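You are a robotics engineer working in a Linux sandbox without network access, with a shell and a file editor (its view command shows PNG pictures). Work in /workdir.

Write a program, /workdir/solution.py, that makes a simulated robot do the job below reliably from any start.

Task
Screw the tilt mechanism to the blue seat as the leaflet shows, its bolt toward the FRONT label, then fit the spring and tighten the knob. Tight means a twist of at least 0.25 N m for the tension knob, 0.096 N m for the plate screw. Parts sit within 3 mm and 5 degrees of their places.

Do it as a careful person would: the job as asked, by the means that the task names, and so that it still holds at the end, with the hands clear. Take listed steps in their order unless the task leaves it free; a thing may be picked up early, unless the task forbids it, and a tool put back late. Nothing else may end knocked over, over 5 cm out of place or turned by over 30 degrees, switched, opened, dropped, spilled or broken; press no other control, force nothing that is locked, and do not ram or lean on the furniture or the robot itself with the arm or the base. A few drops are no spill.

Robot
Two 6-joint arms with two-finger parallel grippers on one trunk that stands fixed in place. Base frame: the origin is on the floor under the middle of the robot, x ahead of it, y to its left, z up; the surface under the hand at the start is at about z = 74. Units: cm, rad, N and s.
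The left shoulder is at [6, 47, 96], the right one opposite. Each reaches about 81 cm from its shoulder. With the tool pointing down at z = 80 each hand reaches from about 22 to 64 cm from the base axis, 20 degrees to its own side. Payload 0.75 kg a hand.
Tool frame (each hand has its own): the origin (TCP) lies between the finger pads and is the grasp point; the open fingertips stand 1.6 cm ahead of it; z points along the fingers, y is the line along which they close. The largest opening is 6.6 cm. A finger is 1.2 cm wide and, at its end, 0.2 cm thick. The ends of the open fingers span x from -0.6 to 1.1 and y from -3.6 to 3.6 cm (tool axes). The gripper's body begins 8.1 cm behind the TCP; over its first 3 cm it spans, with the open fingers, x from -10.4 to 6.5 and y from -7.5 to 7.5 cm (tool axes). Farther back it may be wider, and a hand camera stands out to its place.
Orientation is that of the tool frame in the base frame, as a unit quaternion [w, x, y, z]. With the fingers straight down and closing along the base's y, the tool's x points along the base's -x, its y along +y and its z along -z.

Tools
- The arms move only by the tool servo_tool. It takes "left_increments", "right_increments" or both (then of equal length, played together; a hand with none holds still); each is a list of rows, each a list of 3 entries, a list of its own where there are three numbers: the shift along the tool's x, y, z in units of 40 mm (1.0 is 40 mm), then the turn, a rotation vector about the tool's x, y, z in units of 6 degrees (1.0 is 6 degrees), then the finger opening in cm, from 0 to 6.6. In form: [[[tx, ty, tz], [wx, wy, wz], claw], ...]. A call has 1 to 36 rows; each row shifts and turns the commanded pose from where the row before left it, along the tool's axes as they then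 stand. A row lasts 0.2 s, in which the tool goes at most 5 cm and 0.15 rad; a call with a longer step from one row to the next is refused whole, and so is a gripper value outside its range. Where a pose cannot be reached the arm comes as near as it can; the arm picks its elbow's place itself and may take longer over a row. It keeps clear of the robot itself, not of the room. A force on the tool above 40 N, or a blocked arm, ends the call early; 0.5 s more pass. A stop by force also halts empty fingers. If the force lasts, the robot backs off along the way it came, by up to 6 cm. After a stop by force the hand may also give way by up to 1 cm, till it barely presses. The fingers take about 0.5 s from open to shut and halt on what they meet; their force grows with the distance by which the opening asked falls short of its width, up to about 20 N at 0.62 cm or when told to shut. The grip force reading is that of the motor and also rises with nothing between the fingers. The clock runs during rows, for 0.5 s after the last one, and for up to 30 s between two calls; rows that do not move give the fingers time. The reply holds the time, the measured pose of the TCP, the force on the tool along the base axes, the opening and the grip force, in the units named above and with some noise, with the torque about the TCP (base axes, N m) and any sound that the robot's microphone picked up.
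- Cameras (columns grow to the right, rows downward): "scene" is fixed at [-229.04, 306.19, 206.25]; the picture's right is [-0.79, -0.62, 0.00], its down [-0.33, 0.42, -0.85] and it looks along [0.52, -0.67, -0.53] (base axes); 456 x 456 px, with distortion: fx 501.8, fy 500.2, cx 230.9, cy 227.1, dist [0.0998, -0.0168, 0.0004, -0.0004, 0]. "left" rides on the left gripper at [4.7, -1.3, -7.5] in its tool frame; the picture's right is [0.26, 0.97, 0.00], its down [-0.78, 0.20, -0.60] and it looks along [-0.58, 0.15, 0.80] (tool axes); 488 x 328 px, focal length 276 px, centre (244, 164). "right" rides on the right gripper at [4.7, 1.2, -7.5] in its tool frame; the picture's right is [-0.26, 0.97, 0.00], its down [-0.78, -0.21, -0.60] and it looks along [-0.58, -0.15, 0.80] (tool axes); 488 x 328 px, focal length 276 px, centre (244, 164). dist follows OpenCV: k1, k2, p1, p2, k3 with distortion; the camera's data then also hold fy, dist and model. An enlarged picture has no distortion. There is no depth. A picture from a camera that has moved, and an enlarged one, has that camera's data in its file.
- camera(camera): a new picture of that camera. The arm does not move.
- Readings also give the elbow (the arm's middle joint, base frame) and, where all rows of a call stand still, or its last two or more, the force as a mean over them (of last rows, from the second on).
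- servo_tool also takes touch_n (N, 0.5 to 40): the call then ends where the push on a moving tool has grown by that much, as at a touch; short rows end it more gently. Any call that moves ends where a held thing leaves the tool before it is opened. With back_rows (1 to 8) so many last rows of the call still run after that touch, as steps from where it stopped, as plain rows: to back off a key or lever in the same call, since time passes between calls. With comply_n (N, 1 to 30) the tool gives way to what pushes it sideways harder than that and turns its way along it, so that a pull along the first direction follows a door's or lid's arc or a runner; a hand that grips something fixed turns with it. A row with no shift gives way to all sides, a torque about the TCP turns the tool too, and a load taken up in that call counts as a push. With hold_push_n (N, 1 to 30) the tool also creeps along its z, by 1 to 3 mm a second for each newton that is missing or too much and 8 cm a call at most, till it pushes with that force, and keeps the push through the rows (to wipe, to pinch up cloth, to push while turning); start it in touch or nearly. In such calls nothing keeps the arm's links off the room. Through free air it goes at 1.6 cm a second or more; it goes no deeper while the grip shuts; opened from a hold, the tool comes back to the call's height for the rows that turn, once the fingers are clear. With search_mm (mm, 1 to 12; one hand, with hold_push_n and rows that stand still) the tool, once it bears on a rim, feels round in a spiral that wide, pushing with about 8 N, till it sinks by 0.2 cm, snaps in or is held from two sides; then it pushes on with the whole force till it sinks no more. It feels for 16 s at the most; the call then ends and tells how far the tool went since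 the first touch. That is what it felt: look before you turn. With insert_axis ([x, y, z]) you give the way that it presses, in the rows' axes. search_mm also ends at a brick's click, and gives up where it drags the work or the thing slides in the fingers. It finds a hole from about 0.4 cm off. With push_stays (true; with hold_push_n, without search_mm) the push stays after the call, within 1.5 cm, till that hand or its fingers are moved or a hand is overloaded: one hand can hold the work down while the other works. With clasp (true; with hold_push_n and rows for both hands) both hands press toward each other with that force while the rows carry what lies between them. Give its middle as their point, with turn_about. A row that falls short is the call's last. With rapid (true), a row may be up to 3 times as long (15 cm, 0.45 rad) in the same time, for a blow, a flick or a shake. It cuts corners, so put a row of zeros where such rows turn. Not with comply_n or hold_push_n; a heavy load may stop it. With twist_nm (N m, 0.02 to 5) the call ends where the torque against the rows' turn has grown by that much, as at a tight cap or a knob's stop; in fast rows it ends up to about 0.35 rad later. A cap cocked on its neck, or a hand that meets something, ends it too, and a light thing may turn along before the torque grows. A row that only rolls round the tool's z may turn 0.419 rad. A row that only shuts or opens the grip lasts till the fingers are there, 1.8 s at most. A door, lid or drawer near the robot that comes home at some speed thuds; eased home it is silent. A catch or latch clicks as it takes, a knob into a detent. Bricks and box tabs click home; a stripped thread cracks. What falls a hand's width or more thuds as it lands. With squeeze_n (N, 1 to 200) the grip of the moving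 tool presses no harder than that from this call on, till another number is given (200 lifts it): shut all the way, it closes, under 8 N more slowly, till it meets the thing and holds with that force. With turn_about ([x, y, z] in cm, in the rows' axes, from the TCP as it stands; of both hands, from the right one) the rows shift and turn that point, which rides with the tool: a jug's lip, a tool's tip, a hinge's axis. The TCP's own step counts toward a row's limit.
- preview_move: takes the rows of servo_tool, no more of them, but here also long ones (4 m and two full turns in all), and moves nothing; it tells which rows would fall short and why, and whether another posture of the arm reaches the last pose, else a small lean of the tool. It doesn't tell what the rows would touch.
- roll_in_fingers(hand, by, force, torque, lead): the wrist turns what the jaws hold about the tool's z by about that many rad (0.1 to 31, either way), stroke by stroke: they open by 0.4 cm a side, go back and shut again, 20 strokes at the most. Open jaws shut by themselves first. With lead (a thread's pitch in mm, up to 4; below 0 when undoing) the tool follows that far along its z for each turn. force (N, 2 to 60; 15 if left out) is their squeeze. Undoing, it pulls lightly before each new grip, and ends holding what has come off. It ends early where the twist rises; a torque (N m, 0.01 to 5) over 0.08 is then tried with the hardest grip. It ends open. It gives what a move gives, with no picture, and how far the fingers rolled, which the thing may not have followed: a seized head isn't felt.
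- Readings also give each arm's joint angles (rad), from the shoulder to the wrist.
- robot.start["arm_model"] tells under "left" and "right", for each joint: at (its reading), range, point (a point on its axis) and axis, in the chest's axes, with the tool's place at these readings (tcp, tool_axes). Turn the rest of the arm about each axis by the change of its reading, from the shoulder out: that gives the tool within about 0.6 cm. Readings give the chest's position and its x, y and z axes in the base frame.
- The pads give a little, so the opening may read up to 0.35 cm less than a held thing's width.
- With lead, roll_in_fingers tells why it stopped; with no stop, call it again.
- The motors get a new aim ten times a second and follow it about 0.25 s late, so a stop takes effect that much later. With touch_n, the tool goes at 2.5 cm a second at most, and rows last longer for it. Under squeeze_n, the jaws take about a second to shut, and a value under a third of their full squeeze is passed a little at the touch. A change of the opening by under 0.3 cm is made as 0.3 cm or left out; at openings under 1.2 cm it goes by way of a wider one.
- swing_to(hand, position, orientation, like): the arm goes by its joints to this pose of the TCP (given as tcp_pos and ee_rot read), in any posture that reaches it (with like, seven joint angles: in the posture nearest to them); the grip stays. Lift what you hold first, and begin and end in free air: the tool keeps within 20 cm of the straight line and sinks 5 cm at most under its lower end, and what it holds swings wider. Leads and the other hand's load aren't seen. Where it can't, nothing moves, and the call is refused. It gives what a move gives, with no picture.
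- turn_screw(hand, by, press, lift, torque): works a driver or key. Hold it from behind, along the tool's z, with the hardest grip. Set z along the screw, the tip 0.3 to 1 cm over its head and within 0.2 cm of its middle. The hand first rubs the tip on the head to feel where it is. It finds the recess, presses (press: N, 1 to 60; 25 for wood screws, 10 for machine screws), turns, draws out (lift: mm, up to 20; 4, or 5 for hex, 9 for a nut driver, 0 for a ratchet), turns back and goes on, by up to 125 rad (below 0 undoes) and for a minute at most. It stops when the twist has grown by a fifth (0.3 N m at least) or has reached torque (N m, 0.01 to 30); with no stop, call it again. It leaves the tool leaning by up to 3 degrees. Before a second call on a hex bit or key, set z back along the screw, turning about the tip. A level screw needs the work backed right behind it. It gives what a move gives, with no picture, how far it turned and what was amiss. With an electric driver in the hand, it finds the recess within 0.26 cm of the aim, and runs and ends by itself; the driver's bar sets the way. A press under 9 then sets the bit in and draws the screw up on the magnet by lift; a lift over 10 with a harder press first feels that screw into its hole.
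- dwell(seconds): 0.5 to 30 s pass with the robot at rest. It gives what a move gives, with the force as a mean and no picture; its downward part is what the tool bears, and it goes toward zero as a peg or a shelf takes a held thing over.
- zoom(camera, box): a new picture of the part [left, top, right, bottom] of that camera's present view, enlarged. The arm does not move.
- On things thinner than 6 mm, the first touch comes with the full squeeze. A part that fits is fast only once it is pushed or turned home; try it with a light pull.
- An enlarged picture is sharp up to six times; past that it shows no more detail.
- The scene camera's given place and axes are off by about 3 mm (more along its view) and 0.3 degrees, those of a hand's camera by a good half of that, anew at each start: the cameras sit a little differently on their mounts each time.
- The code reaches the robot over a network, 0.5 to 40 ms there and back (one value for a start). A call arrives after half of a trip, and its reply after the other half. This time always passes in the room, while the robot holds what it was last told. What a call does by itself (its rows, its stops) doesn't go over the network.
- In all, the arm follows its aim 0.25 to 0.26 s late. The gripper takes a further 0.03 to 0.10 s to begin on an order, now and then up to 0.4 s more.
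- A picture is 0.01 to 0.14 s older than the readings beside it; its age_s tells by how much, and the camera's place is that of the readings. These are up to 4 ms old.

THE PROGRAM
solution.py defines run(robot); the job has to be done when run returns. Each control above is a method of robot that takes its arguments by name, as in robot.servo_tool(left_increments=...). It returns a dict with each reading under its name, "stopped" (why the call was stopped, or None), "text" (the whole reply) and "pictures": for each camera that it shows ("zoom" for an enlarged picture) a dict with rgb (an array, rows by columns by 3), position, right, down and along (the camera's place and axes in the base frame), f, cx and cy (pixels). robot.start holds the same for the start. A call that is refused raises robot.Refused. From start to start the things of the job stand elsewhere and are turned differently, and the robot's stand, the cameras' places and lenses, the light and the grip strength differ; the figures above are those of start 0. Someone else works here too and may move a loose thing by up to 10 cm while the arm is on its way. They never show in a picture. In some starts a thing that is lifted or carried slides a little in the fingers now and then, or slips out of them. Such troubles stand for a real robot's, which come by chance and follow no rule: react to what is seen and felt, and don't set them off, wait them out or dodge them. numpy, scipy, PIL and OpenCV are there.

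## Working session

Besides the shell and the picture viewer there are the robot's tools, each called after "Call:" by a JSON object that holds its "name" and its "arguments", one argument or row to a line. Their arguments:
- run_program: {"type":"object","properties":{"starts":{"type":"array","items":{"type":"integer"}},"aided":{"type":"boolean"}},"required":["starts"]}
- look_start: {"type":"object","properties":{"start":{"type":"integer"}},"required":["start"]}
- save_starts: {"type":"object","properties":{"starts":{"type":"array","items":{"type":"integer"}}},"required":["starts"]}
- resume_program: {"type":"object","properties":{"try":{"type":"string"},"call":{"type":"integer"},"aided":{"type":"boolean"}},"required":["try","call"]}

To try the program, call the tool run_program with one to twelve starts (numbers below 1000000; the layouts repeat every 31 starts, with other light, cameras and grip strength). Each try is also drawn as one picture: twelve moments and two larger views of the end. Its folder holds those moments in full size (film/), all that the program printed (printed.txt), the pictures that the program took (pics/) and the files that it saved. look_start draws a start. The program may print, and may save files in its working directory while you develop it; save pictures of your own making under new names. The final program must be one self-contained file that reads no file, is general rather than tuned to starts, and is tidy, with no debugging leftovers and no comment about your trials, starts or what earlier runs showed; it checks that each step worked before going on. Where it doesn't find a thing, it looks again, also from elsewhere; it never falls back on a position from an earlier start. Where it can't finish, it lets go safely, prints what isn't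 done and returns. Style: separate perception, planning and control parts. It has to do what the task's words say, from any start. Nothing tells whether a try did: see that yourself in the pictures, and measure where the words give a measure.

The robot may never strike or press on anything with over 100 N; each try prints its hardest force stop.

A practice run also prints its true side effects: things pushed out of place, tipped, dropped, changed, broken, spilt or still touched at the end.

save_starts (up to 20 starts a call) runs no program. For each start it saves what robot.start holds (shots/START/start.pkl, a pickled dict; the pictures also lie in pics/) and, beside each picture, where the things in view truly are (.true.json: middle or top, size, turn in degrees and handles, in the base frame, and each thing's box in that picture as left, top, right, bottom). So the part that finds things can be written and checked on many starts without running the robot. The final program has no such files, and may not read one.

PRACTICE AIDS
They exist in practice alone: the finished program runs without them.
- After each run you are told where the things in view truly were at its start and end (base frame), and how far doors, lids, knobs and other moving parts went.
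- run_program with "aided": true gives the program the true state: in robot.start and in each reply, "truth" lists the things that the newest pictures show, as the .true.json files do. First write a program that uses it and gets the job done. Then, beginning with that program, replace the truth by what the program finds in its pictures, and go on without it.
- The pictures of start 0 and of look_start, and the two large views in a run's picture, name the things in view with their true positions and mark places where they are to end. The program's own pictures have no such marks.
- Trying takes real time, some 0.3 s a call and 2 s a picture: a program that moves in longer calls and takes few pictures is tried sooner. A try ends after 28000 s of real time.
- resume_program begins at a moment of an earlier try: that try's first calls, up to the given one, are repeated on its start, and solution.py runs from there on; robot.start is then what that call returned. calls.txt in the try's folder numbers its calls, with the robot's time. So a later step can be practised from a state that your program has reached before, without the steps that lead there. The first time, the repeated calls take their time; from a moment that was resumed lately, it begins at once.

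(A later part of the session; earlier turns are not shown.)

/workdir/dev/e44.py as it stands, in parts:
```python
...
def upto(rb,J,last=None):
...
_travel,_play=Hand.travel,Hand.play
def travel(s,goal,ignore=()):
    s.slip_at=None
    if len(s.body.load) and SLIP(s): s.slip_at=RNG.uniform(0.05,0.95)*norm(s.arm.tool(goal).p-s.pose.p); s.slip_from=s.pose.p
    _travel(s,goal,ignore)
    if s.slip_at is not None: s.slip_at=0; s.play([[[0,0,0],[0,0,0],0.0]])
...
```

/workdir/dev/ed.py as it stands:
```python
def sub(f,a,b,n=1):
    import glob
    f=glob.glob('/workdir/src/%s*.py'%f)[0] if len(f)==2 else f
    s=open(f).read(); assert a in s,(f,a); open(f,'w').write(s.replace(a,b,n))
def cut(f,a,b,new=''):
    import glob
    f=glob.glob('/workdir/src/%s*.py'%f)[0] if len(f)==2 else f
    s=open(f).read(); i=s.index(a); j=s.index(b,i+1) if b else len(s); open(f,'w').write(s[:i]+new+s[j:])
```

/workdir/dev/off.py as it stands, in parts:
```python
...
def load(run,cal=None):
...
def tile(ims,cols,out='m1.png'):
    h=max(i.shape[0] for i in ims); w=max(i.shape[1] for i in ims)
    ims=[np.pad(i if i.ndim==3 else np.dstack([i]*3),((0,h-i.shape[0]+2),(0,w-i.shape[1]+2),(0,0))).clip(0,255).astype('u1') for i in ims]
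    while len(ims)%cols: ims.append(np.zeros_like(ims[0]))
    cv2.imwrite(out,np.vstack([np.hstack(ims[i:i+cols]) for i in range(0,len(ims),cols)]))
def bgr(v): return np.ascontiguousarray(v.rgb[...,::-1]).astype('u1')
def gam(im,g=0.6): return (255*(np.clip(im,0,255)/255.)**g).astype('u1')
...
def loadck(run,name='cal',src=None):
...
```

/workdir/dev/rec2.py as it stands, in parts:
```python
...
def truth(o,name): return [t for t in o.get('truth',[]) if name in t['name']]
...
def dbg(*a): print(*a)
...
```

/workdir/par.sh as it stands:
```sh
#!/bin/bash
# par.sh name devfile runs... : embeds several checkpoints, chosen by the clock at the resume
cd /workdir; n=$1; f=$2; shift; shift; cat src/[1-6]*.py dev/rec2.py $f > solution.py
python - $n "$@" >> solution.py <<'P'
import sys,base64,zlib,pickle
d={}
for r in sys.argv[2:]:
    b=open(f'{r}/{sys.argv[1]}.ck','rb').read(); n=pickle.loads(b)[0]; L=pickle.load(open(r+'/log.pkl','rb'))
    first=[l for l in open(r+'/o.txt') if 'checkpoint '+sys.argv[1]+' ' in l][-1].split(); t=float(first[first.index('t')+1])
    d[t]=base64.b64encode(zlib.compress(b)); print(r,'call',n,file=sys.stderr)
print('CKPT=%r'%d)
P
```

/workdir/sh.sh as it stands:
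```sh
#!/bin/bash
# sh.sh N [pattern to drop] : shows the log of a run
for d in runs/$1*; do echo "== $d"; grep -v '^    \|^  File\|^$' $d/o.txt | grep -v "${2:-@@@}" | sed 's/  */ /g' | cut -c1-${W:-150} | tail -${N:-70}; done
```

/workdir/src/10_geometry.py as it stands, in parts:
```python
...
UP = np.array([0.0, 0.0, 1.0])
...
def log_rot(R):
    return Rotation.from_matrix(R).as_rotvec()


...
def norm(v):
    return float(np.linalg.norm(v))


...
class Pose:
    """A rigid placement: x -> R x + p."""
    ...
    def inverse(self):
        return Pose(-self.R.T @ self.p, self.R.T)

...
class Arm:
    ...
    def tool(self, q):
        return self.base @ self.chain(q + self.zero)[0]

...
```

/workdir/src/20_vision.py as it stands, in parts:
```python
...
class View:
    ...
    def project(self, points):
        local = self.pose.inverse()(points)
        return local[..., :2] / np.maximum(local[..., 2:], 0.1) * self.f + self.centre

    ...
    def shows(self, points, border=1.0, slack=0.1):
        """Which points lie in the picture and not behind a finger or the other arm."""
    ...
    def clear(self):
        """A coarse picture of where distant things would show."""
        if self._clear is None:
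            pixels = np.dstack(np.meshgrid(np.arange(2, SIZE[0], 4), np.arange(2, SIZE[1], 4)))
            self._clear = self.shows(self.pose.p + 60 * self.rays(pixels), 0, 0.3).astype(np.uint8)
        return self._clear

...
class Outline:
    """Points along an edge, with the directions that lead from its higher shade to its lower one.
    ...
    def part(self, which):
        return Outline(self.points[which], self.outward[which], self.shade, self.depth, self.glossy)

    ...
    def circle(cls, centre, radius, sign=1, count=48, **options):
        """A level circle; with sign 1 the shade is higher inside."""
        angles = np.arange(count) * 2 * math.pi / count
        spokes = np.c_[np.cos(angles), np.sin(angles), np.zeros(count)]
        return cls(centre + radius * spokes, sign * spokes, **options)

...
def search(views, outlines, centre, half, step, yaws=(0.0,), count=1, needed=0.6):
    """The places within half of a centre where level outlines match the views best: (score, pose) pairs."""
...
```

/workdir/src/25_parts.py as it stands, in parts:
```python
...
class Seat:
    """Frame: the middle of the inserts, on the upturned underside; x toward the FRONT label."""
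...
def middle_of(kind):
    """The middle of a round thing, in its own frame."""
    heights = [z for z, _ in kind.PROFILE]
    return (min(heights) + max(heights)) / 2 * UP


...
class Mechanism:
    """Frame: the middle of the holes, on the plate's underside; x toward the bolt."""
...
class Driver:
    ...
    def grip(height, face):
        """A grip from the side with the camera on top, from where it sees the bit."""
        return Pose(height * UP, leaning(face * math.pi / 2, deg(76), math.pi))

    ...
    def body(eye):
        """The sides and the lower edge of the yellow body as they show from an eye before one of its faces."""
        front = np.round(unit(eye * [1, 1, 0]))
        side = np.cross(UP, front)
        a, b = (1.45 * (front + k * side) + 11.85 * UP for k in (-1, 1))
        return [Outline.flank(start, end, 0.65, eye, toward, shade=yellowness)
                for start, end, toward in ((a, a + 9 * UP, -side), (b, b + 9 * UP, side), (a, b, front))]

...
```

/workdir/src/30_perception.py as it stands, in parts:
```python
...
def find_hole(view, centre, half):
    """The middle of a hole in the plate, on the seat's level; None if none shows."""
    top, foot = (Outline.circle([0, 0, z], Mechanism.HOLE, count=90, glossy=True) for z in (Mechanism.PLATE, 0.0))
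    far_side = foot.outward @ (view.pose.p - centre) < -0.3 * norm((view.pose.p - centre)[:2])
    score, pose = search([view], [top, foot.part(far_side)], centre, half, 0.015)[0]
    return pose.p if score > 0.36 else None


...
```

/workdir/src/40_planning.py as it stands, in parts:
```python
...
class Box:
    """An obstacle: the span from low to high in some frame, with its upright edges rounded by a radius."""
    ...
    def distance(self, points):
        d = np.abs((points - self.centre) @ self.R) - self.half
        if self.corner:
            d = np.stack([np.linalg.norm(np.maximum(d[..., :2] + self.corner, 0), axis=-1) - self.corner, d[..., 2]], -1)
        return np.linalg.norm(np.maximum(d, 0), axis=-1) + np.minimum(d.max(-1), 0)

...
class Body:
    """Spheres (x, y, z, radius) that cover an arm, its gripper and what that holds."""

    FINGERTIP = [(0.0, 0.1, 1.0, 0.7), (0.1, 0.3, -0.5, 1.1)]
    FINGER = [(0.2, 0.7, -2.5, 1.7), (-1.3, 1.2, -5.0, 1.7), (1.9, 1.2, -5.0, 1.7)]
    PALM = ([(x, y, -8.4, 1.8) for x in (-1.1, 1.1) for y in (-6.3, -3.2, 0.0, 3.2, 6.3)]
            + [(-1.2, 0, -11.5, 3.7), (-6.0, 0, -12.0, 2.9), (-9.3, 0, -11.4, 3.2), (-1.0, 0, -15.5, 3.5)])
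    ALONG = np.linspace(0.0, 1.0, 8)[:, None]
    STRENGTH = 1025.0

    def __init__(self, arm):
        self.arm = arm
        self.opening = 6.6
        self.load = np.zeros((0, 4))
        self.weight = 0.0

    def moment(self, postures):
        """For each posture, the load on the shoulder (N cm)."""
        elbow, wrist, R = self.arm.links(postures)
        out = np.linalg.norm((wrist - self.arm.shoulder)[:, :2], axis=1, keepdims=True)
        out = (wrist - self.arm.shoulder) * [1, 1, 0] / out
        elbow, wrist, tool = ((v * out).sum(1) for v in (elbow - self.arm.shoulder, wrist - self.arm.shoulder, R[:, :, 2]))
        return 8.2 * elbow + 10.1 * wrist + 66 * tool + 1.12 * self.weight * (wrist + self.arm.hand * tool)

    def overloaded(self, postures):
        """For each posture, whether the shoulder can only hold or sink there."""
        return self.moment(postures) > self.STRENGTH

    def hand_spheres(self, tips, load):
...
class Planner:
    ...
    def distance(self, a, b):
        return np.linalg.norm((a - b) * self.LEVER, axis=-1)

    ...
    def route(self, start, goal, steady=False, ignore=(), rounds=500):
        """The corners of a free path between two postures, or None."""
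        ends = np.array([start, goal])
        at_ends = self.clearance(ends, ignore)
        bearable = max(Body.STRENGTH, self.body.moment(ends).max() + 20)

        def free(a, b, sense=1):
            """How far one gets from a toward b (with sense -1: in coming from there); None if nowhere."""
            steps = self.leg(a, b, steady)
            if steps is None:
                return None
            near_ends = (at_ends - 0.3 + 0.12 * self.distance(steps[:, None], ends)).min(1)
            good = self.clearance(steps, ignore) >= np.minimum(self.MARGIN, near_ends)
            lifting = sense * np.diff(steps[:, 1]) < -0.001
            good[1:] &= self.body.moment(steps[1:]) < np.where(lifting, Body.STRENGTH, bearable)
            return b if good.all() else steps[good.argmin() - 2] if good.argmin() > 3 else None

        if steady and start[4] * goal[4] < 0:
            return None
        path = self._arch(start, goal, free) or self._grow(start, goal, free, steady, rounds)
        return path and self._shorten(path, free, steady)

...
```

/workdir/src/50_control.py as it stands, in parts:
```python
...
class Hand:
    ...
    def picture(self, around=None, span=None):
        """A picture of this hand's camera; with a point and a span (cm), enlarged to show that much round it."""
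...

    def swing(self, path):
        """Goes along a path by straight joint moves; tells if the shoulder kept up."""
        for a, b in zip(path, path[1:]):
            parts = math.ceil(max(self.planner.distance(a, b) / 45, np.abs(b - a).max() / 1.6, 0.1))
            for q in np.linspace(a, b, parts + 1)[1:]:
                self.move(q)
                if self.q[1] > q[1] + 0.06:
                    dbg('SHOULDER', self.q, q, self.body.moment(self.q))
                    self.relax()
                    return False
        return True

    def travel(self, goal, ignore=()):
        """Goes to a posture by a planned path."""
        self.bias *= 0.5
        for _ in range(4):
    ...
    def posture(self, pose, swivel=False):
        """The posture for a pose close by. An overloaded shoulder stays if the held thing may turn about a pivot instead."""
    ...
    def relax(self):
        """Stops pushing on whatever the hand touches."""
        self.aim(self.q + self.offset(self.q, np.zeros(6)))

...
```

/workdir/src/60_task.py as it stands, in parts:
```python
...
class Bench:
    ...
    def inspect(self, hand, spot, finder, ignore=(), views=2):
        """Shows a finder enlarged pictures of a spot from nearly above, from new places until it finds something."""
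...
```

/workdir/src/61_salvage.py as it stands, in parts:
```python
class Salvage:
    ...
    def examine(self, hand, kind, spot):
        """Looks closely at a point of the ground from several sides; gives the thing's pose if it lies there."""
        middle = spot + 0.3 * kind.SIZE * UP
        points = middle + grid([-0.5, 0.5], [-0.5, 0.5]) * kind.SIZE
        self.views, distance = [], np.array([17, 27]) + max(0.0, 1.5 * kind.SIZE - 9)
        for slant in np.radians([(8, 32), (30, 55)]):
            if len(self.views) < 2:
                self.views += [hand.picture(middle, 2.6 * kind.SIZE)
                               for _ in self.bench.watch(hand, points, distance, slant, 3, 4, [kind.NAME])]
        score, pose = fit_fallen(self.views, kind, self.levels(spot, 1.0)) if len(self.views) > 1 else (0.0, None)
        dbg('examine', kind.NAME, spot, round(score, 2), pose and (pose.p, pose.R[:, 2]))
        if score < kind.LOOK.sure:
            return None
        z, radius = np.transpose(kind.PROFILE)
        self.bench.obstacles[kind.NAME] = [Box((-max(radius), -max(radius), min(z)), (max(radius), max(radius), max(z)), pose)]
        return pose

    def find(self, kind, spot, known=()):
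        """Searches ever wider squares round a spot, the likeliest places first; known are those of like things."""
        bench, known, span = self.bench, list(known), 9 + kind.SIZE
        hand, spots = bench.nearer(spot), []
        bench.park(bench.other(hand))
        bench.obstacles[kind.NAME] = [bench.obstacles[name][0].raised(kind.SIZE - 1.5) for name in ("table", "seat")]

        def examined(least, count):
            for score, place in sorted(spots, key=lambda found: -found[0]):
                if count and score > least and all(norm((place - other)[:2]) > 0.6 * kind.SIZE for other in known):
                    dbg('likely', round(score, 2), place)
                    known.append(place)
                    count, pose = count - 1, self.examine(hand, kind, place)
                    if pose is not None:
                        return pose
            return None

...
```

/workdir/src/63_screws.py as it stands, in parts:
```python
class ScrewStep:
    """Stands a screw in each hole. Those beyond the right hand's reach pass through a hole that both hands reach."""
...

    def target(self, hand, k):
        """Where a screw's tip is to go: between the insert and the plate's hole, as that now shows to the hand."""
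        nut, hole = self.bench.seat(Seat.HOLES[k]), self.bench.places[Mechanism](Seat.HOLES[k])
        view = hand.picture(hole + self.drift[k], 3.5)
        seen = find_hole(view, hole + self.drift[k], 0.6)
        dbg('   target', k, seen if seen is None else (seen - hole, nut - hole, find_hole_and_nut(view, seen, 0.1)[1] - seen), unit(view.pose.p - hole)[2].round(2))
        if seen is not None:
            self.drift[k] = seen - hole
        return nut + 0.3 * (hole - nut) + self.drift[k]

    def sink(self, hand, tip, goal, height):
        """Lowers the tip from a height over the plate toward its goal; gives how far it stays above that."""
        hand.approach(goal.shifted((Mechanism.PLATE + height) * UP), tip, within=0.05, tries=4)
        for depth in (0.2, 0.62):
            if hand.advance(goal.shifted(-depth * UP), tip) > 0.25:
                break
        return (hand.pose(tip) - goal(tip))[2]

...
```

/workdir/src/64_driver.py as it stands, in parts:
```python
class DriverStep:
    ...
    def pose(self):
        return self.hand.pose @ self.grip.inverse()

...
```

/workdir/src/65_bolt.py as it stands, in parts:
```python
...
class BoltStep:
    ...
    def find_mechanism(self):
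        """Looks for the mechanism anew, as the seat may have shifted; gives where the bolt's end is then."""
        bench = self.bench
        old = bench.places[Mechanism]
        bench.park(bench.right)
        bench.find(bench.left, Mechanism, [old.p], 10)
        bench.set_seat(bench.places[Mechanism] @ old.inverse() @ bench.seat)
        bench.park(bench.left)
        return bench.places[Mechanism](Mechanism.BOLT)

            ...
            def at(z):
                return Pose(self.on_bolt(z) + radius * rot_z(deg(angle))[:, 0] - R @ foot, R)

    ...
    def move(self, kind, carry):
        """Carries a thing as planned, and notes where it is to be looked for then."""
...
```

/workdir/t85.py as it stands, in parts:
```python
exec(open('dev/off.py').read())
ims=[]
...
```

```bash
cd /workdir && cat > /tmp/e.py <<'E'
exec(open('dev/ed.py').read())
cut('50','    def swing(self, path):','    def travel(','''    def swing(self, path):
        """Goes along a path by straight joint moves, short ones with a heavy load; tells if the shoulder kept up."""
        for a, b in zip(path, path[1:]):
            stride = 7 if self.body.weight else 45
            parts = math.ceil(max(self.planner.distance(a, b) / stride, np.abs(b - a).max() / 1.6, 0.1))
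            for q in np.linspace(a, b, parts + 1)[1:]:
                self.move(q)
                if self.q[1] > q[1] + 0.035:
                    dbg('SHOULDER', self.q, q, self.body.moment(self.q))
                    self.body.weaken(self.q)
                    self.relax()
                    return False
        return True

''')
sub('40','''    STRENGTH = 1025.0
''','')
sub('40','''        self.weight = 0.0

''','''        self.weight = 0.0
        self.strength = 1025.0   # N cm: the most that the shoulder lifts

''')
sub('40','''> self.STRENGTH
''','''> self.strength

    def weaken(self, q):
        """Notes that the shoulder did not rise in a posture."""
        self.strength = float(np.clip(self.moment(q)[0] - 10, 970, self.strength))
''')
sub('40','max(Body.STRENGTH,','max(self.body.strength,')
sub('40','np.where(lifting, Body.STRENGTH,','np.where(lifting, self.body.strength,')
E
python /tmp/e.py; grep -n STRENGTH src/*; echo 'Body.strength=1025.0' >> dev/rec2.py; N=300 W=200 ./sh.sh 101_start130 'stands_at' | sed -n '1,400p' | grep -n '' | sed -n 1,5p; grep -n 'checkpoint right' runs/101_start130/o.txt; awk '/checkpoint right/{f=1} f' runs/101_start130/o.txt | sed 's/  */ /g' | cut -c1-170 | head -90
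```

```text
1:== runs/101_start130
2:#327 target 1 (array([0.015, 0. , 0. ]), array([-0.104, -0.03 , 0. ]), array([-0.096, -0.05 , 0. ])) 0.77
3:#331 sink 1 0.0 0 [-0.049 0.017 -0.682]
4:#340 head 0.74 [0.02 0.02 0. ]
5:#340 stands 1 [57.98 15.208 81.1 ]
32:#268 checkpoint right call 268 t 325.2 cpu 28
#268 checkpoint right call 268 t 325.2 cpu 28
#268 [99. 0.2 0.1 0.4 0.8 99. 1.9 0.1] 3 [1, 2, 0, 3]
#271 head 0.96 [0.02 0.06 0. ]
#271 bring right 3 [ 0. 0. -1.] [ 0. 0. -1.]
#279 gap 0.96 [ 0.028 -0.025 -0.057] (0, 0) [ 0. 0. -1.]
#283 travel True [array([ 33., -30., 81.]), array([ 43., -12., 85.]), array([43., -6., 86.])]
#287 target 3 (array([ 0. , -0.045, 0. ]), array([-0.106, -0.029, 0. ]), array([-0.078, -0.012, 0. ])) 0.94
#295 sink 3 0.0 0 [-0.031 0.036 -0.714]
#304 head 0.79 [0.02 0. 0. ]
#304 stands 3 [43.217 -6.035 81.1 ]
#306 bring left 1 [ 0.261 -0.372 -0.891] [ 0.387 -0.237 -0.891]
#318 gap 0.96 [ 0.052 -0.025 0.019] (27, 0) [ 0.261 -0.372 -0.891]
#322 travel True [array([43., -6., 86.]), array([49., -0., 95.]), array([54., 6., 92.]), array([58., 15., 86.])]
#327 target 1 (array([0.015, 0. , 0. ]), array([-0.104, -0.03 , 0. ]), array([-0.096, -0.05 , 0. ])) 0.77
#331 sink 1 0.0 0 [-0.049 0.017 -0.682]
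#340 head 0.74 [0.02 0.02 0. ]
#340 stands 1 [57.98 15.208 81.1 ]
#345 head 0.95 [-0.14 0.04 0. ]
#345 bring right 3 [ 0. 0. -1.] [ 0. 0. -1.]
#353 gap 0.96 [ 0.005 -0.046 -0.09 ] (0, 0) [ 0. 0. -1.]
#357 travel True [array([ 33., -26., 81.]), array([ 40., -16., 84.]), array([43., -6., 86.])]
#361 target 3 None 0.94
#367 sink 3 0.0 0 [ 0.207 0.095 -0.072]
#373 sink 3 0.17 34.0 [ 0.169 0.137 -0.109]
#379 sink 3 0.17 94.0 [-0.012 0.004 -0.702]
#388 head 0.83 [-0.1 0.12 0. ]
#388 stands 3 [43.097 -5.915 81.1 ]
#390 bring left 2 [ 0.261 -0.372 -0.891] [ 0.286 -0.352 -0.891]
#402 gap 0.96 [0.055 0.045 0.018] (27, 0) [ 0.261 -0.372 -0.891]
#406 travel True [array([43., -6., 86.]), array([43., 15., 86.])]
#409 target 2 (array([0. , 0.105, 0. ]), array([-0.104, -0.029, 0. ]), array([-0.102, -0.012, 0. ])) 0.77
#413 sink 2 0.0 0 [-0.018 0.013 -0.55 ]
#422 head 0.76 [0.02 0.02 0. ]
#422 stands 2 [42.966 15.133 81.1 ]
#427 head 0.97 [-0.22 0.02 0. ]
#427 bring right 0 [-0.453 0.026 -0.891] [ 0.302 0.339 -0.891]
#438 gap 0.96 [-0.033 -0.042 -0.1 ] (27, 0) [-0.453 0.026 -0.891]
#442 travel True [array([ 34., -23., 81.]), array([ 43., -10., 87.]), array([55., -6., 88.]), array([58., -6., 86.])]
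#447 target 0 (array([-0.105, -0.03 , 0. ]), array([-0.106, -0.03 , 0. ]), array([-0.083, -0.026, 0. ])) 0.78
#453 sink 0 0.0 0 [-0.027 0.055 -0.573]
#463 head 0.74 [0.04 0.06 0. ]
#463 stands 0 [58.131 -5.781 81.1 ]
#466 head 0.97 [-0.14 -0.14 0. ]
#466 bring right 3 [ 0. 0. -1.] [ 0. 0. -1.]
#475 gap 0.96 [ 0.005 -0.073 -0.089] (0, 0) [ 0. 0. -1.]
#479 travel True [array([ 33., -19., 81.]), array([ 36., -16., 84.]), array([43., -6., 86.])]
#483 target 3 None 0.94
#489 sink 3 0.0 0 [ 0.19 0.158 -0.089]
#495 sink 3 0.17 34.0 [ 0.125 0.157 -0.097]
#500 sink 3 0.17 94.0 [0.1 0.06 0.131]
#505 sink 3 0.17 154.0 [0.103 0.094 0.208]
#514 sink 3 0.17 214.0 [0.123 0.03 0.202]
#519 sink 3 0.17 274.0 [0.159 0.154 0.184]
#524 sink 3 0.17 334.0 [0.099 0.029 0.18 ]
#529 sink 3 0.33 66.0 [0.144 0.121 0.069]
#534 sink 3 0.33 126.0 [0.055 0.035 0.125]
#539 sink 3 0.33 186.0 [ 0.113 -0.05 0.102]
#546 sink 3 0.33 246.0 [0.072 0.003 0.089]
#555 sink 3 0.33 306.0 [0.05 0.07 0.057]
#561 sink 3 0.33 366.0 [ 0.183 0.169 -0.073]
#564 travel True [array([44., -6., 86.]), array([ 51., -10., 86.])]
#583 likely 0.56 [ 47.21 -10.3 79.8 ]
#593 fallen ['0/79.8:0.12', '79/79.8:0.18', '180/79.8:0.16']
#593 examine screw [ 47.21 -10.3 79.8 ] 0.2 (array([46.818, -9.488, 80.457]), array([-0.964, -0.187, 0.191]))
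#605 likely 0.51 [ 53.29 -10.3 79.8 ]
#615 fallen ['0/79.8:0.11', '79/79.8:0.26', '180/79.8:0.17']
#615 examine screw [ 53.29 -10.3 79.8 ] 0.28 (array([50.755, -9.942, 80.457]), array([-0.964, 0.187, 0.191]))
#615 likely 0.48 [ 49.45 -13.42 74. ]
#629 fallen ['0/74.0:0.04', '0/79.8:0.06', '79/74.0:0.07', '79/79.8:0.06', '180/74.0:0.03', '180/79.8:0.05']
#629 examine screw [ 49.45 -13.42 74. ] 0.09 (array([ 50.917, -11.997, 74.657]), array([ 0.981, -0.034, 0.191]))
#629 likely 0.48 [53.77 -7.22 79.8 ]
#640 fallen ['0/79.8:0.08', '0/80.1:0.06', '79/79.8:0.23', '79/80.1:0.20', '180/79.8:0.14', '180/80.1:0.14']
#640 examine screw [53.77 -7.22 79.8 ] 0.25 (array([54.963, -6.719, 80.457]), array([0.964, 0.187, 0.191]))
#640 likely 0.46 [ 53.45 -12.7 79.8 ]
#650 fallen ['0/74.0:0.14', '0/79.8:0.14', '79/74.0:0.11', '79/79.8:0.18', '180/74.0:0.13', '180/79.8:0.18']
#650 examine screw [ 53.45 -12.7 79.8 ] 0.19 (array([ 54.607, -11.877, 80.457]), array([ 0.928, -0.32 , 0.191]))
#665 likely 0.56 [48.31 -2.12 83.8 ]
#674 fallen ['0/80.1:0.12', '0/83.8:0.11', '79/80.1:0.16', '79/83.8:0.25', '180/80.1:0.11', '180/83.8:0.17']
#674 examine screw [48.31 -2.12 83.8 ] 0.26 (array([48.305, -1.425, 84.457]), array([-0.034, 0.981, 0.191]))
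#674 likely 0.56 [43.43 -5.96 79.8 ]
#684 fallen ['0/80.1:0.17', '79/80.1:0.24', '180/80.1:0.26']
#684 examine screw [43.43 -5.96 79.8 ] 0.28 (array([43.202, -5.846, 80.08 ]), array([ 0., 0., -1.]))
#739 likely 0.5 [ 46.63 -11.8 79.8 ]
#750 fallen ['0/79.8:0.14', '79/79.8:0.19', '180/79.8:0.19']
#750 examine screw [ 46.63 -11.8 79.8 ] 0.2 (array([ 45.878, -11.111, 80.457]), array([-0.867, 0.461, 0.191]))
#750 likely 0.47 [ 45.67 -13.08 74. ]
#762 fallen ['0/74.0:0.06', '0/79.8:0.07', '79/74.0:0.06', '79/79.8:0.08', '180/74.0:0.04', '180/79.8:0.08']
#762 examine screw [ 45.67 -13.08 74. ] 0.09 (array([ 47.099, -11.709, 79.8 ]), array([ 0., 0., -1.]))
#762 likely 0.46 [ 51.83 -10.44 79.8 ]
#772 fallen ['0/79.8:0.22', '79/79.8:0.31', '180/79.8:0.26']
```

```bash
cd /workdir && cat > t86.py <<'E'
exec(open('dev/off.py').read())
import re
ims=[]
for run in sorted(glob.glob('runs/101_*')):
    J,V,L=loadck(run,'right')
    for l in open(run+'/o.txt'):
        m=re.match(r'#(\d+) +target (\d) (None|\()',l)
        if not m: continue
        i,k=int(m[1]),int(m[2]); v=V[i]; hole=J.places[Mechanism](Seat.HOLES[k])
        top, foot = (Outline.circle([0, 0, z], Mechanism.HOLE, count=90, glossy=True) for z in (Mechanism.PLATE, 0.0))
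        far_side = foot.outward @ (v.pose.p - hole) < -0.3 * norm((v.pose.p - hole)[:2])
        s,p=search([v],[top,foot.part(far_side)],hole,0.6,0.015)[0]
        shown=v.shows(top.at(Pose(hole),v.pose.p).points,0,0.3).mean()
        v._clear=np.ones_like(v.clear()); s2,p2=search([v],[top,foot.part(far_side)],hole,0.6,0.015)[0]
        print(run[-3:],i,k,v.arm.name[0],m[3],'%.2f shown %.2f'%(s,shown),(p.p-hole)[:2],'unmasked %.2f'%s2,(p2.p-hole)[:2],'tool',v.arm.tool(v.q).inverse()(hole).round(1))
        if m[3]=='None' and len(ims)<12 or i==287: 
            im=gam(bgr(v),0.7); [cv2.circle(im,tuple(u.astype(int).tolist()),1,(0,255,0),-1) for u in v.project(top.at(Pose(p2.p),v.pose.p).points[::9])]
            cv2.putText(im,'%s %d'%(run[-3:],i),(5,20),0,0.7,(0,0,255),2); ims.append(cv2.resize(im,None,fx=0.7,fy=0.7))
tile(ims,4)
E
python t86.py
```

```text
124 294 3 r ( 0.77 shown 0.79 [ 0.015 -0.015] unmasked 0.80 [ 0.015 -0.015] tool [-0.1 -0.2  5.9]
124 331 1 l ( 0.79 shown 1.00 [ 0.    -0.015] unmasked 0.79 [ 0.    -0.015] tool [ 1.4 -0.   5.8]
124 366 0 r None 0.00 shown 0.00 [-0.6 -0.6] unmasked 0.27 [-0.57  0.48] tool [-2.3  0.1  5.4]
124 406 2 r ( 0.73 shown 1.00 [0.03  0.015] unmasked 0.73 [0.03  0.015] tool [ 3.2 -0.1  4.9]
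124 446 3 r ( 0.67 shown 0.77 [-0.045  0.   ] unmasked 0.71 [-0.03  0.  ] tool [-0.1 -0.3  5.8]
125 473 3 r ( 0.69 shown 1.00 [ 0.135 -0.075] unmasked 0.69 [ 0.135 -0.075] tool [2.1 0.  5.4]
125 512 1 l ( 0.65 shown 1.00 [ 0.075 -0.015] unmasked 0.65 [ 0.075 -0.015] tool [ 3.3 -0.1  4.7]
125 547 3 r ( 0.71 shown 1.00 [ 0.15 -0.09] unmasked 0.71 [ 0.15 -0.09] tool [ 2.1 -0.1  5.4]
125 583 2 l ( 0.62 shown 1.00 [0.075 0.075] unmasked 0.62 [0.075 0.075] tool [ 3.1 -0.1  4.8]
125 627 0 r None 0.33 shown 0.22 [ 0.12  -0.045] unmasked 0.33 [ 0.12  -0.045] tool [ 4.3 -0.   3.9]
125 697 3 r ( 0.67 shown 1.00 [0.045 0.015] unmasked 0.67 [0.045 0.015] tool [ 2.2 -0.2  5.4]
126 435 1 r ( 0.58 shown 0.54 [-0.015 -0.015] unmasked 0.77 [-0.015  0.   ] tool [-0.  0.  6.]
126 473 0 l ( 0.74 shown 1.00 [0.06 0.09] unmasked 0.74 [0.06 0.09] tool [ 2.2 -0.   5.2]
126 509 1 r ( 0.48 shown 0.46 [-0.12  0.06] unmasked 0.81 [-0.09   0.045] tool [-0.1  0.1  6. ]
126 545 3 l ( 0.63 shown 1.00 [ 0.015 -0.015] unmasked 0.63 [ 0.015 -0.015] tool [ 2.2 -0.   5.1]
126 581 2 r ( 0.72 shown 1.00 [-0.15 -0.03] unmasked 0.72 [-0.15 -0.03] tool [3.2 0.2 5. ]
126 663 1 r ( 0.49 shown 0.46 [-0.18  0.09] unmasked 0.81 [-0.15  0.09] tool [-0.  -0.   5.8]
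127 322 3 r ( 0.80 shown 1.00 [0.015 0.015] unmasked 0.80 [0.015 0.015] tool [1.2 0.1 5.7]
127 357 1 l ( 0.68 shown 1.00 [-0.105  0.225] unmasked 0.68 [-0.105  0.225] tool [ 3.  -0.3  4.8]
127 429 3 r ( 0.77 shown 1.00 [-0.06  0.09] unmasked 0.77 [-0.06  0.09] tool [1.2 0.  5.6]
127 462 2 l ( 0.77 shown 1.00 [-0.015  0.39 ] unmasked 0.77 [-0.015  0.39 ] tool [ 2.2 -0.2  5.3]
127 625 3 r None 0.00 shown 0.00 [-0.6 -0.6] unmasked 0.76 [-0.21  0.21] tool [-3.6  0.   4.4]
127 687 2 l ( 0.80 shown 1.00 [0.   0.45] unmasked 0.80 [0.   0.45] tool [ 2.2 -0.1  5.2]
127 723 0 r ( 0.69 shown 1.00 [-0.285  0.135] unmasked 0.69 [-0.285  0.135] tool [ 3.  -0.1  4.9]
127 774 3 r ( 0.83 shown 1.00 [-0.255  0.3  ] unmasked 0.83 [-0.255  0.3  ] tool [1.2 0.  5.7]
128 271 3 r None 0.28 shown 0.27 [-0.045 -0.015] unmasked 0.75 [-0.015 -0.015] tool [ 0.1 -0.1  5.8]
128 308 1 l ( 0.75 shown 1.00 [0.   0.03] unmasked 0.75 [0.   0.03] tool [ 2.2 -0.1  5.1]
128 342 0 r None 0.00 shown 0.00 [-0.6 -0.6] unmasked 0.36 [-0.09   0.015] tool [-1.4  0.1  5.6]
128 381 2 r ( 0.65 shown 1.00 [-0.03  0.09] unmasked 0.65 [-0.03  0.09] tool [2.3 0.1 5.3]
128 506 2 l ( 0.78 shown 1.00 [-0.015  0.06 ] unmasked 0.78 [-0.015  0.06 ] tool [ 2.2 -0.2  5.4]
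128 546 3 r None 0.26 shown 0.27 [-0.09  0.06] unmasked 0.70 [-0.06  0.09] tool [ 0.1 -0.1  5.9]
129 202 3 r ( 0.69 shown 0.83 [ 0.015 -0.015] unmasked 0.70 [ 0.015 -0.015] tool [-0.  -0.   5.8]
129 239 1 l ( 0.72 shown 1.00 [0.    0.015] unmasked 0.72 [0.    0.015] tool [ 1.3 -0.   5.7]
129 280 0 r None 0.00 shown 0.00 [-0.6 -0.6] unmasked 0.31 [-0.465  0.36 ] tool [-2.2 -0.   5.4]
129 336 2 r ( 0.61 shown 1.00 [-0.045  0.18 ] unmasked 0.61 [-0.045  0.18 ] tool [ 3.1 -0.1  4.8]
129 387 3 r ( 0.74 shown 1.00 [-0.24   0.225] unmasked 0.74 [-0.24   0.225] tool [ 0.1 -0.2  5.9]
130 287 3 r ( 0.41 shown 0.46 [ 0.    -0.045] unmasked 0.78 [-0.015 -0.03 ] tool [-0.1 -0.1  5.8]
130 327 1 l ( 0.74 shown 1.00 [0.015 0.   ] unmasked 0.74 [0.015 0.   ] tool [2.  0.1 5.3]
130 361 3 r None 0.35 shown 0.37 [-0.075  0.015] unmasked 0.73 [-0.075  0.015] tool [-0.2  0.   5.8]
130 409 2 l ( 0.63 shown 1.00 [0.    0.105] unmasked 0.63 [0.    0.105] tool [2.1 0.2 5.3]
130 447 0 r ( 0.79 shown 1.00 [-0.105 -0.03 ] unmasked 0.79 [-0.105 -0.03 ] tool [2.2 0.1 5.4]
130 483 3 r None 0.34 shown 0.37 [-0.09   0.075] unmasked 0.73 [-0.09   0.075] tool [-0.2  0.   5.8]
130 978 3 r None 0.00 shown 0.00 [-0.6 -0.6] unmasked 0.14 [ 0.36 -0.6 ] tool [-3.6 -0.   4.4]
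132 243 2 r None 0.00 shown 0.00 [-0.6 -0.6] unmasked 0.26 [-0.285  0.6  ] tool [-2.4  0.1  5.5]
132 277 1 l ( 0.73 shown 1.00 [-0.03 -0.03] unmasked 0.73 [-0.03 -0.03] tool [ 1.1 -0.2  5.7]
132 312 0 r None 0.00 shown 0.00 [-0.495  0.48 ] unmasked 0.41 [-0.015 -0.03 ] tool [-1.2 -0.   5.7]
132 348 3 r ( 0.79 shown 1.00 [ 0.045 -0.03 ] unmasked 0.79 [ 0.045 -0.03 ] tool [ 0.  -0.1  5.8]
132 385 2 r None 0.00 shown 0.00 [-0.6 -0.6] unmasked 0.40 [-0.6   0.12] tool [-2.3 -0.1  5.3]
```

View /workdir/m1.png

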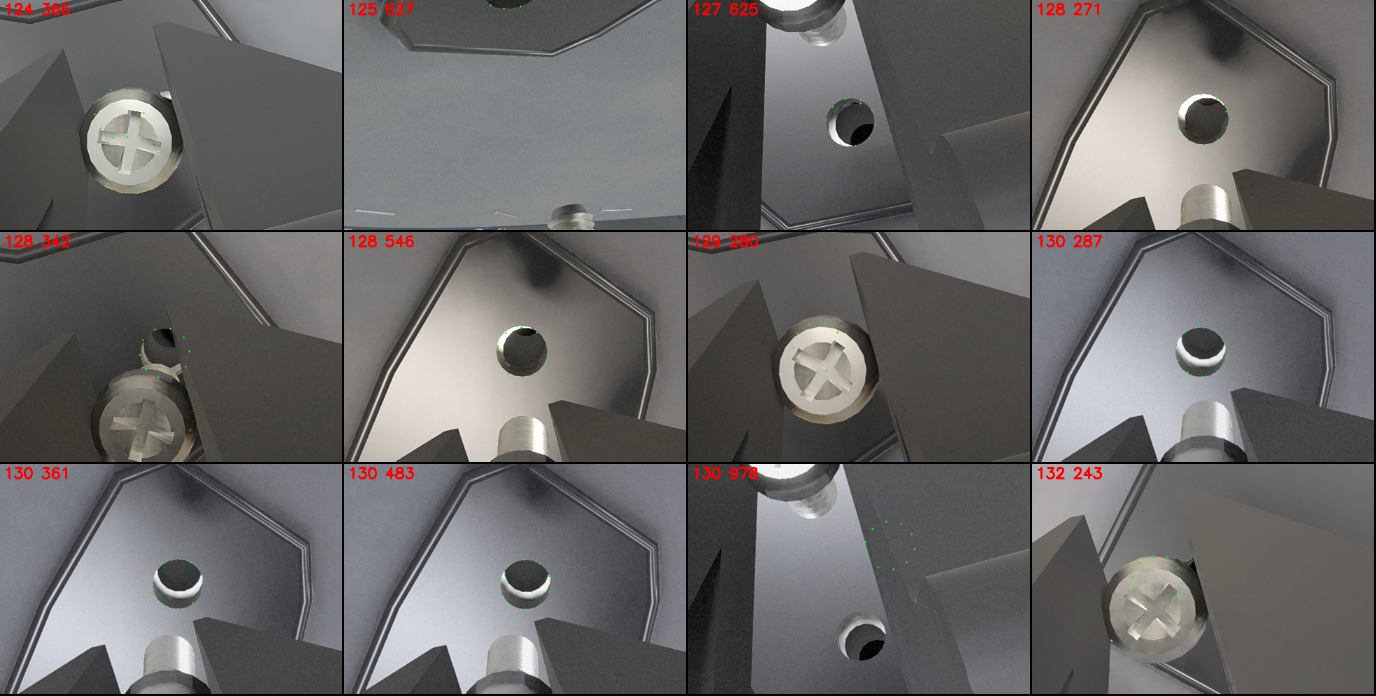

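```bash
cd /workdir && cat > /tmp/e.py <<'E'
exec(open('dev/ed.py').read())
cut('63','    def target(self','    def sink(','''    def hole_at(self, k):
        return self.bench.places[Mechanism](Seat.HOLES[k]) + self.drift[k]

    def sight(self, view, k):
        """Notes where a hole of the plate shows in a picture, as the light seat drifts; gives that place or None."""
        seen = find_hole(view, self.hole_at(k), 0.6)
        dbg('   sight', k, self.drift[k], seen if seen is None else seen - self.hole_at(k))
        if seen is not None:
            self.drift[k] += seen - self.hole_at(k)
        return seen

    def target(self, hand, k):
        """Where the held screw's tip is to go: between the insert and the plate's hole."""
        if hand.pose.inverse()(self.hole_at(k))[0] > -0.5:   # else the screw hides the hole
            view = hand.picture(self.hole_at(k), 3.5)
            view.gap += 0.8
            self.sight(view, k)
        return 0.7 * (self.bench.seat(Seat.HOLES[k]) + self.drift[k]) + 0.3 * self.hole_at(k)

''')
sub('63','''        bench = self.bench
        for _ in range(3):
            for slot in self.stock:''','''        bench = self.bench
        bench.inspect(bench.right, self.hole_at(k), lambda view: self.sight(view, k))
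        for _ in range(3):
            for slot in self.stock:''')
sub('61','''        bench, known, span = self.bench, list(known), 9 + kind.SIZE
''','''        bench, tried, span = self.bench, list(known), 9 + kind.SIZE
''')
sub('61','''                if count and score > least and all(norm((place - other)[:2]) > 0.6 * kind.SIZE for other in known):
                    dbg('likely', round(score, 2), place)
                    known.append(place)
                    count, pose = count - 1, self.examine(hand, kind, place)
                    if pose is not None:
                        return pose
''','''                if count and score > least and away(place, tried, 0.6):
                    dbg('likely', round(score, 2), place)
                    tried.append(place)
                    count, pose = count - 1, self.examine(hand, kind, place)
                    if pose is not None and away(pose(middle_of(kind)), known, 0.4):
                        z, radius = np.transpose(kind.PROFILE)
                        bench.obstacles[kind.NAME] = [Box([-max(radius)] * 2 + [min(z)], [max(radius)] * 2 + [max(z)], pose)]
                        return pose
''')
sub('61','''        def examined(least''','''        def away(point, others, share):
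            return all(norm((point - other)[:2]) > share * kind.SIZE for other in others)

        def examined(least''')
cut('61','        if score < kind.LOOK.sure:','    def find(','''        return pose if score >= kind.LOOK.sure else None

''')
E
python /tmp/e.py; cat dev/e44.py - > dev/e51.py <<'E'
N=[0]
def SLIP(hand):
    if len(hand.body.load)!=2 or hand.body.load[0,3]>0.6: return False
    N[0]+=1
    return N[0] in (2,5,8)
_put=ScrewStep.put
def put(s,hand,held,grip,k):
    _t=s.target
    def target(hand,k):
        hand.picture((hand.pose@held)(-UP),3.6); print('HELD',repr(np.r_[held.p,log_rot(held.R)].round(4).tolist()),grip.style,[(t['centre'],t.get('tilt')) for t in truth(rb0[0].log[-1][2],'plate screw') if norm(t['centre']-hand.pose.p)<4],(hand.pose@held)(-UP))
        return _t(hand,k)
    s.target=target
    try: return _put(s,hand,held,grip,k)
    finally: del s.target
ScrewStep.put=put
rb0=[None]
def body(rb,J):
    rb0[0]=rb
    upto(rb,J,'screws')
E
./par.sh right dev/e51.py runs/101_start130 runs/101_start128 runs/101_start127 runs/101_start124
```

```text
runs/101_start130 call 268
runs/101_start128 call 250
runs/101_start127 call 302
runs/101_start124 call 274
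```

Call:
{"name": "resume_program", "arguments": {
  "try": "runs/101_start130",
  "call": 268,
  "aided": true
}}

```text
start 130: the program ran to its end; ended at 753 s after 397 calls; force stops 0; side effects: none; picture: runs/104_start130/film.png
truly, at the start (base frame, cm): blue typist seat middle [50.8, 4.8, 76.9], turned -89.0 degrees; tilt mechanism middle [52.9, 41.7, 78.9], turned -98.0 degrees; tension spring middle [50.5, -23.8, 76.0], turned -104.0 degrees; tension knob middle [47.9, -33.3, 76.4], turned -115.0 degrees; cross screwdriver middle [61.3, -23.6, 84.1], turned -61.0 degrees; electric cross screwdriver middle [65.2, -31.0, 89.9], turned -61.0 degrees; screw block middle [34.1, -24.3, 75.0], turned -91.0 degrees; way bar (green end pushed in: it drives in; red: o middle [64.8, -31.2, 84.8], slid to 0.5 (shut -0.5, open 0.5); tool block middle [63.3, -27.2, 77.5], turned -61.0 degrees; electric cross screwdriver shaft middle [65.3, -31.0, 79.5], turned to 0.0 degrees (shut 0.0, open 360.0)
truly, at the end (base frame, cm): blue typist seat middle [50.7, 4.8, 76.9], turned -89.0 degrees; tilt mechanism middle [56.1, 4.9, 84.7], turned -89.0 degrees; tension spring middle [50.5, -23.8, 76.0], turned -104.0 degrees; tension knob middle [47.9, -33.3, 76.4], turned -115.0 degrees; plate screw middle [43.4, -5.8, 80.1], turned -88.0 degrees; screw block middle [33.7, -24.9, 75.0], turned -92.0 degrees; tool block middle [63.3, -27.2, 77.5], turned -61.0 degrees
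truly, parts that move: way bar (green end pushed in: it drives in; red: o slides from -5 (shut) to 5 (open) mm: 5 at the start, 5 to 5 on the way, 5 at the end; electric cross screwdriver shaft turns from 0 (shut) to 360 (open) degrees: 0 at the start, 0 to 0 on the way, 0 at the end
```

Call:
{"name": "resume_program", "arguments": {
  "try": "runs/101_start128",
  "call": 250,
  "aided": true
}}

```text
start 128: the program ran to its end; ended at 865 s after 518 calls; force stops 0; side effects: none; picture: runs/105_start128/film.png
truly, at the start (base frame, cm): blue typist seat middle [45.4, 1.0, 76.9], turned -89.0 degrees; tilt mechanism middle [43.5, 37.0, 78.9], turned -83.0 degrees; tension spring middle [40.5, -26.6, 76.0], turned -73.0 degrees; tension knob middle [39.0, -35.8, 76.4], turned -82.0 degrees; electric cross screwdriver middle [50.1, -34.8, 89.9], turned -127.0 degrees; way bar (green end pushed in: it drives in; red: o middle [49.7, -34.5, 84.8], slid to 0.5 (shut -0.5, open 0.5); cross screwdriver middle [55.2, -28.2, 84.1], turned -127.0 degrees; electric cross screwdriver shaft middle [50.1, -34.9, 79.5], turned to 0.0 degrees (shut 0.0, open 360.0); tool block middle [52.7, -31.5, 77.5], turned -127.0 degrees
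truly, at the end (base frame, cm): blue typist seat middle [45.4, 1.1, 76.9], turned -90.0 degrees; tilt mechanism middle [50.6, 1.0, 84.7], turned -90.0 degrees; tension spring middle [40.5, -26.6, 76.0], turned -73.0 degrees; plate screw middle [37.8, 11.5, 80.1], turned 71.0 degrees; plate screw middle [52.8, 11.6, 80.1], turned -38.0 degrees; leaflet middle [76.6, 5.3, 87.3], turned -92.0 degrees
truly, parts that move: way bar (green end pushed in: it drives in; red: o slides from -5 (shut) to 5 (open) mm: 5 at the start, 5 to 5 on the way, 5 at the end; electric cross screwdriver shaft turns from 0 (shut) to 360 (open) degrees: 0 at the start, 0 to 0 on the way, 0 at the end
```

Call:
{"name": "resume_program", "arguments": {
  "try": "runs/101_start124",
  "call": 274,
  "aided": true
}}

```text
start 124: the program ran to its end; ended at 661 s after 321 calls; force stops 0; side effects: none; picture: runs/106_start124/film.png
truly, at the start (base frame, cm): blue typist seat middle [47.0, 3.5, 76.9], turned -90.0 degrees; tilt mechanism middle [47.9, 42.5, 78.9], turned -103.0 degrees; tension knob middle [41.6, -31.6, 76.4], turned -64.0 degrees; electric cross screwdriver middle [53.2, -35.9, 89.9], turned -114.0 degrees; way bar (green end pushed in: it drives in; red: o middle [52.7, -35.7, 84.8], slid to 0.5 (shut -0.5, open 0.5); cross screwdriver middle [56.6, -28.3, 84.1], turned -114.0 degrees; screw block middle [32.9, -28.9, 75.0], turned -84.0 degrees; tool block middle [54.9, -32.0, 77.5], turned -114.0 degrees
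truly, at the end (base frame, cm): blue typist seat middle [47.0, 3.4, 76.9], turned -90.0 degrees; tilt mechanism middle [52.4, 3.4, 84.7], turned -90.0 degrees; tension knob middle [41.6, -31.6, 76.4], turned -64.0 degrees; plate screw middle [39.5, -7.0, 80.1], turned -74.0 degrees; plate screw middle [54.5, -7.1, 80.1], turned 131.0 degrees; screw block middle [32.8, -29.1, 75.0], turned -84.0 degrees; cross screwdriver middle [56.6, -28.3, 84.1], turned -114.0 degrees; tool block middle [54.9, -32.0, 77.5], turned -114.0 degrees; leaflet middle [79.0, -4.1, 87.3], turned -93.0 degrees
truly, parts that move: way bar (green end pushed in: it drives in; red: o slides from -5 (shut) to 5 (open) mm: 5 at the start, 5 to 5 on the way, 5 at the end
```

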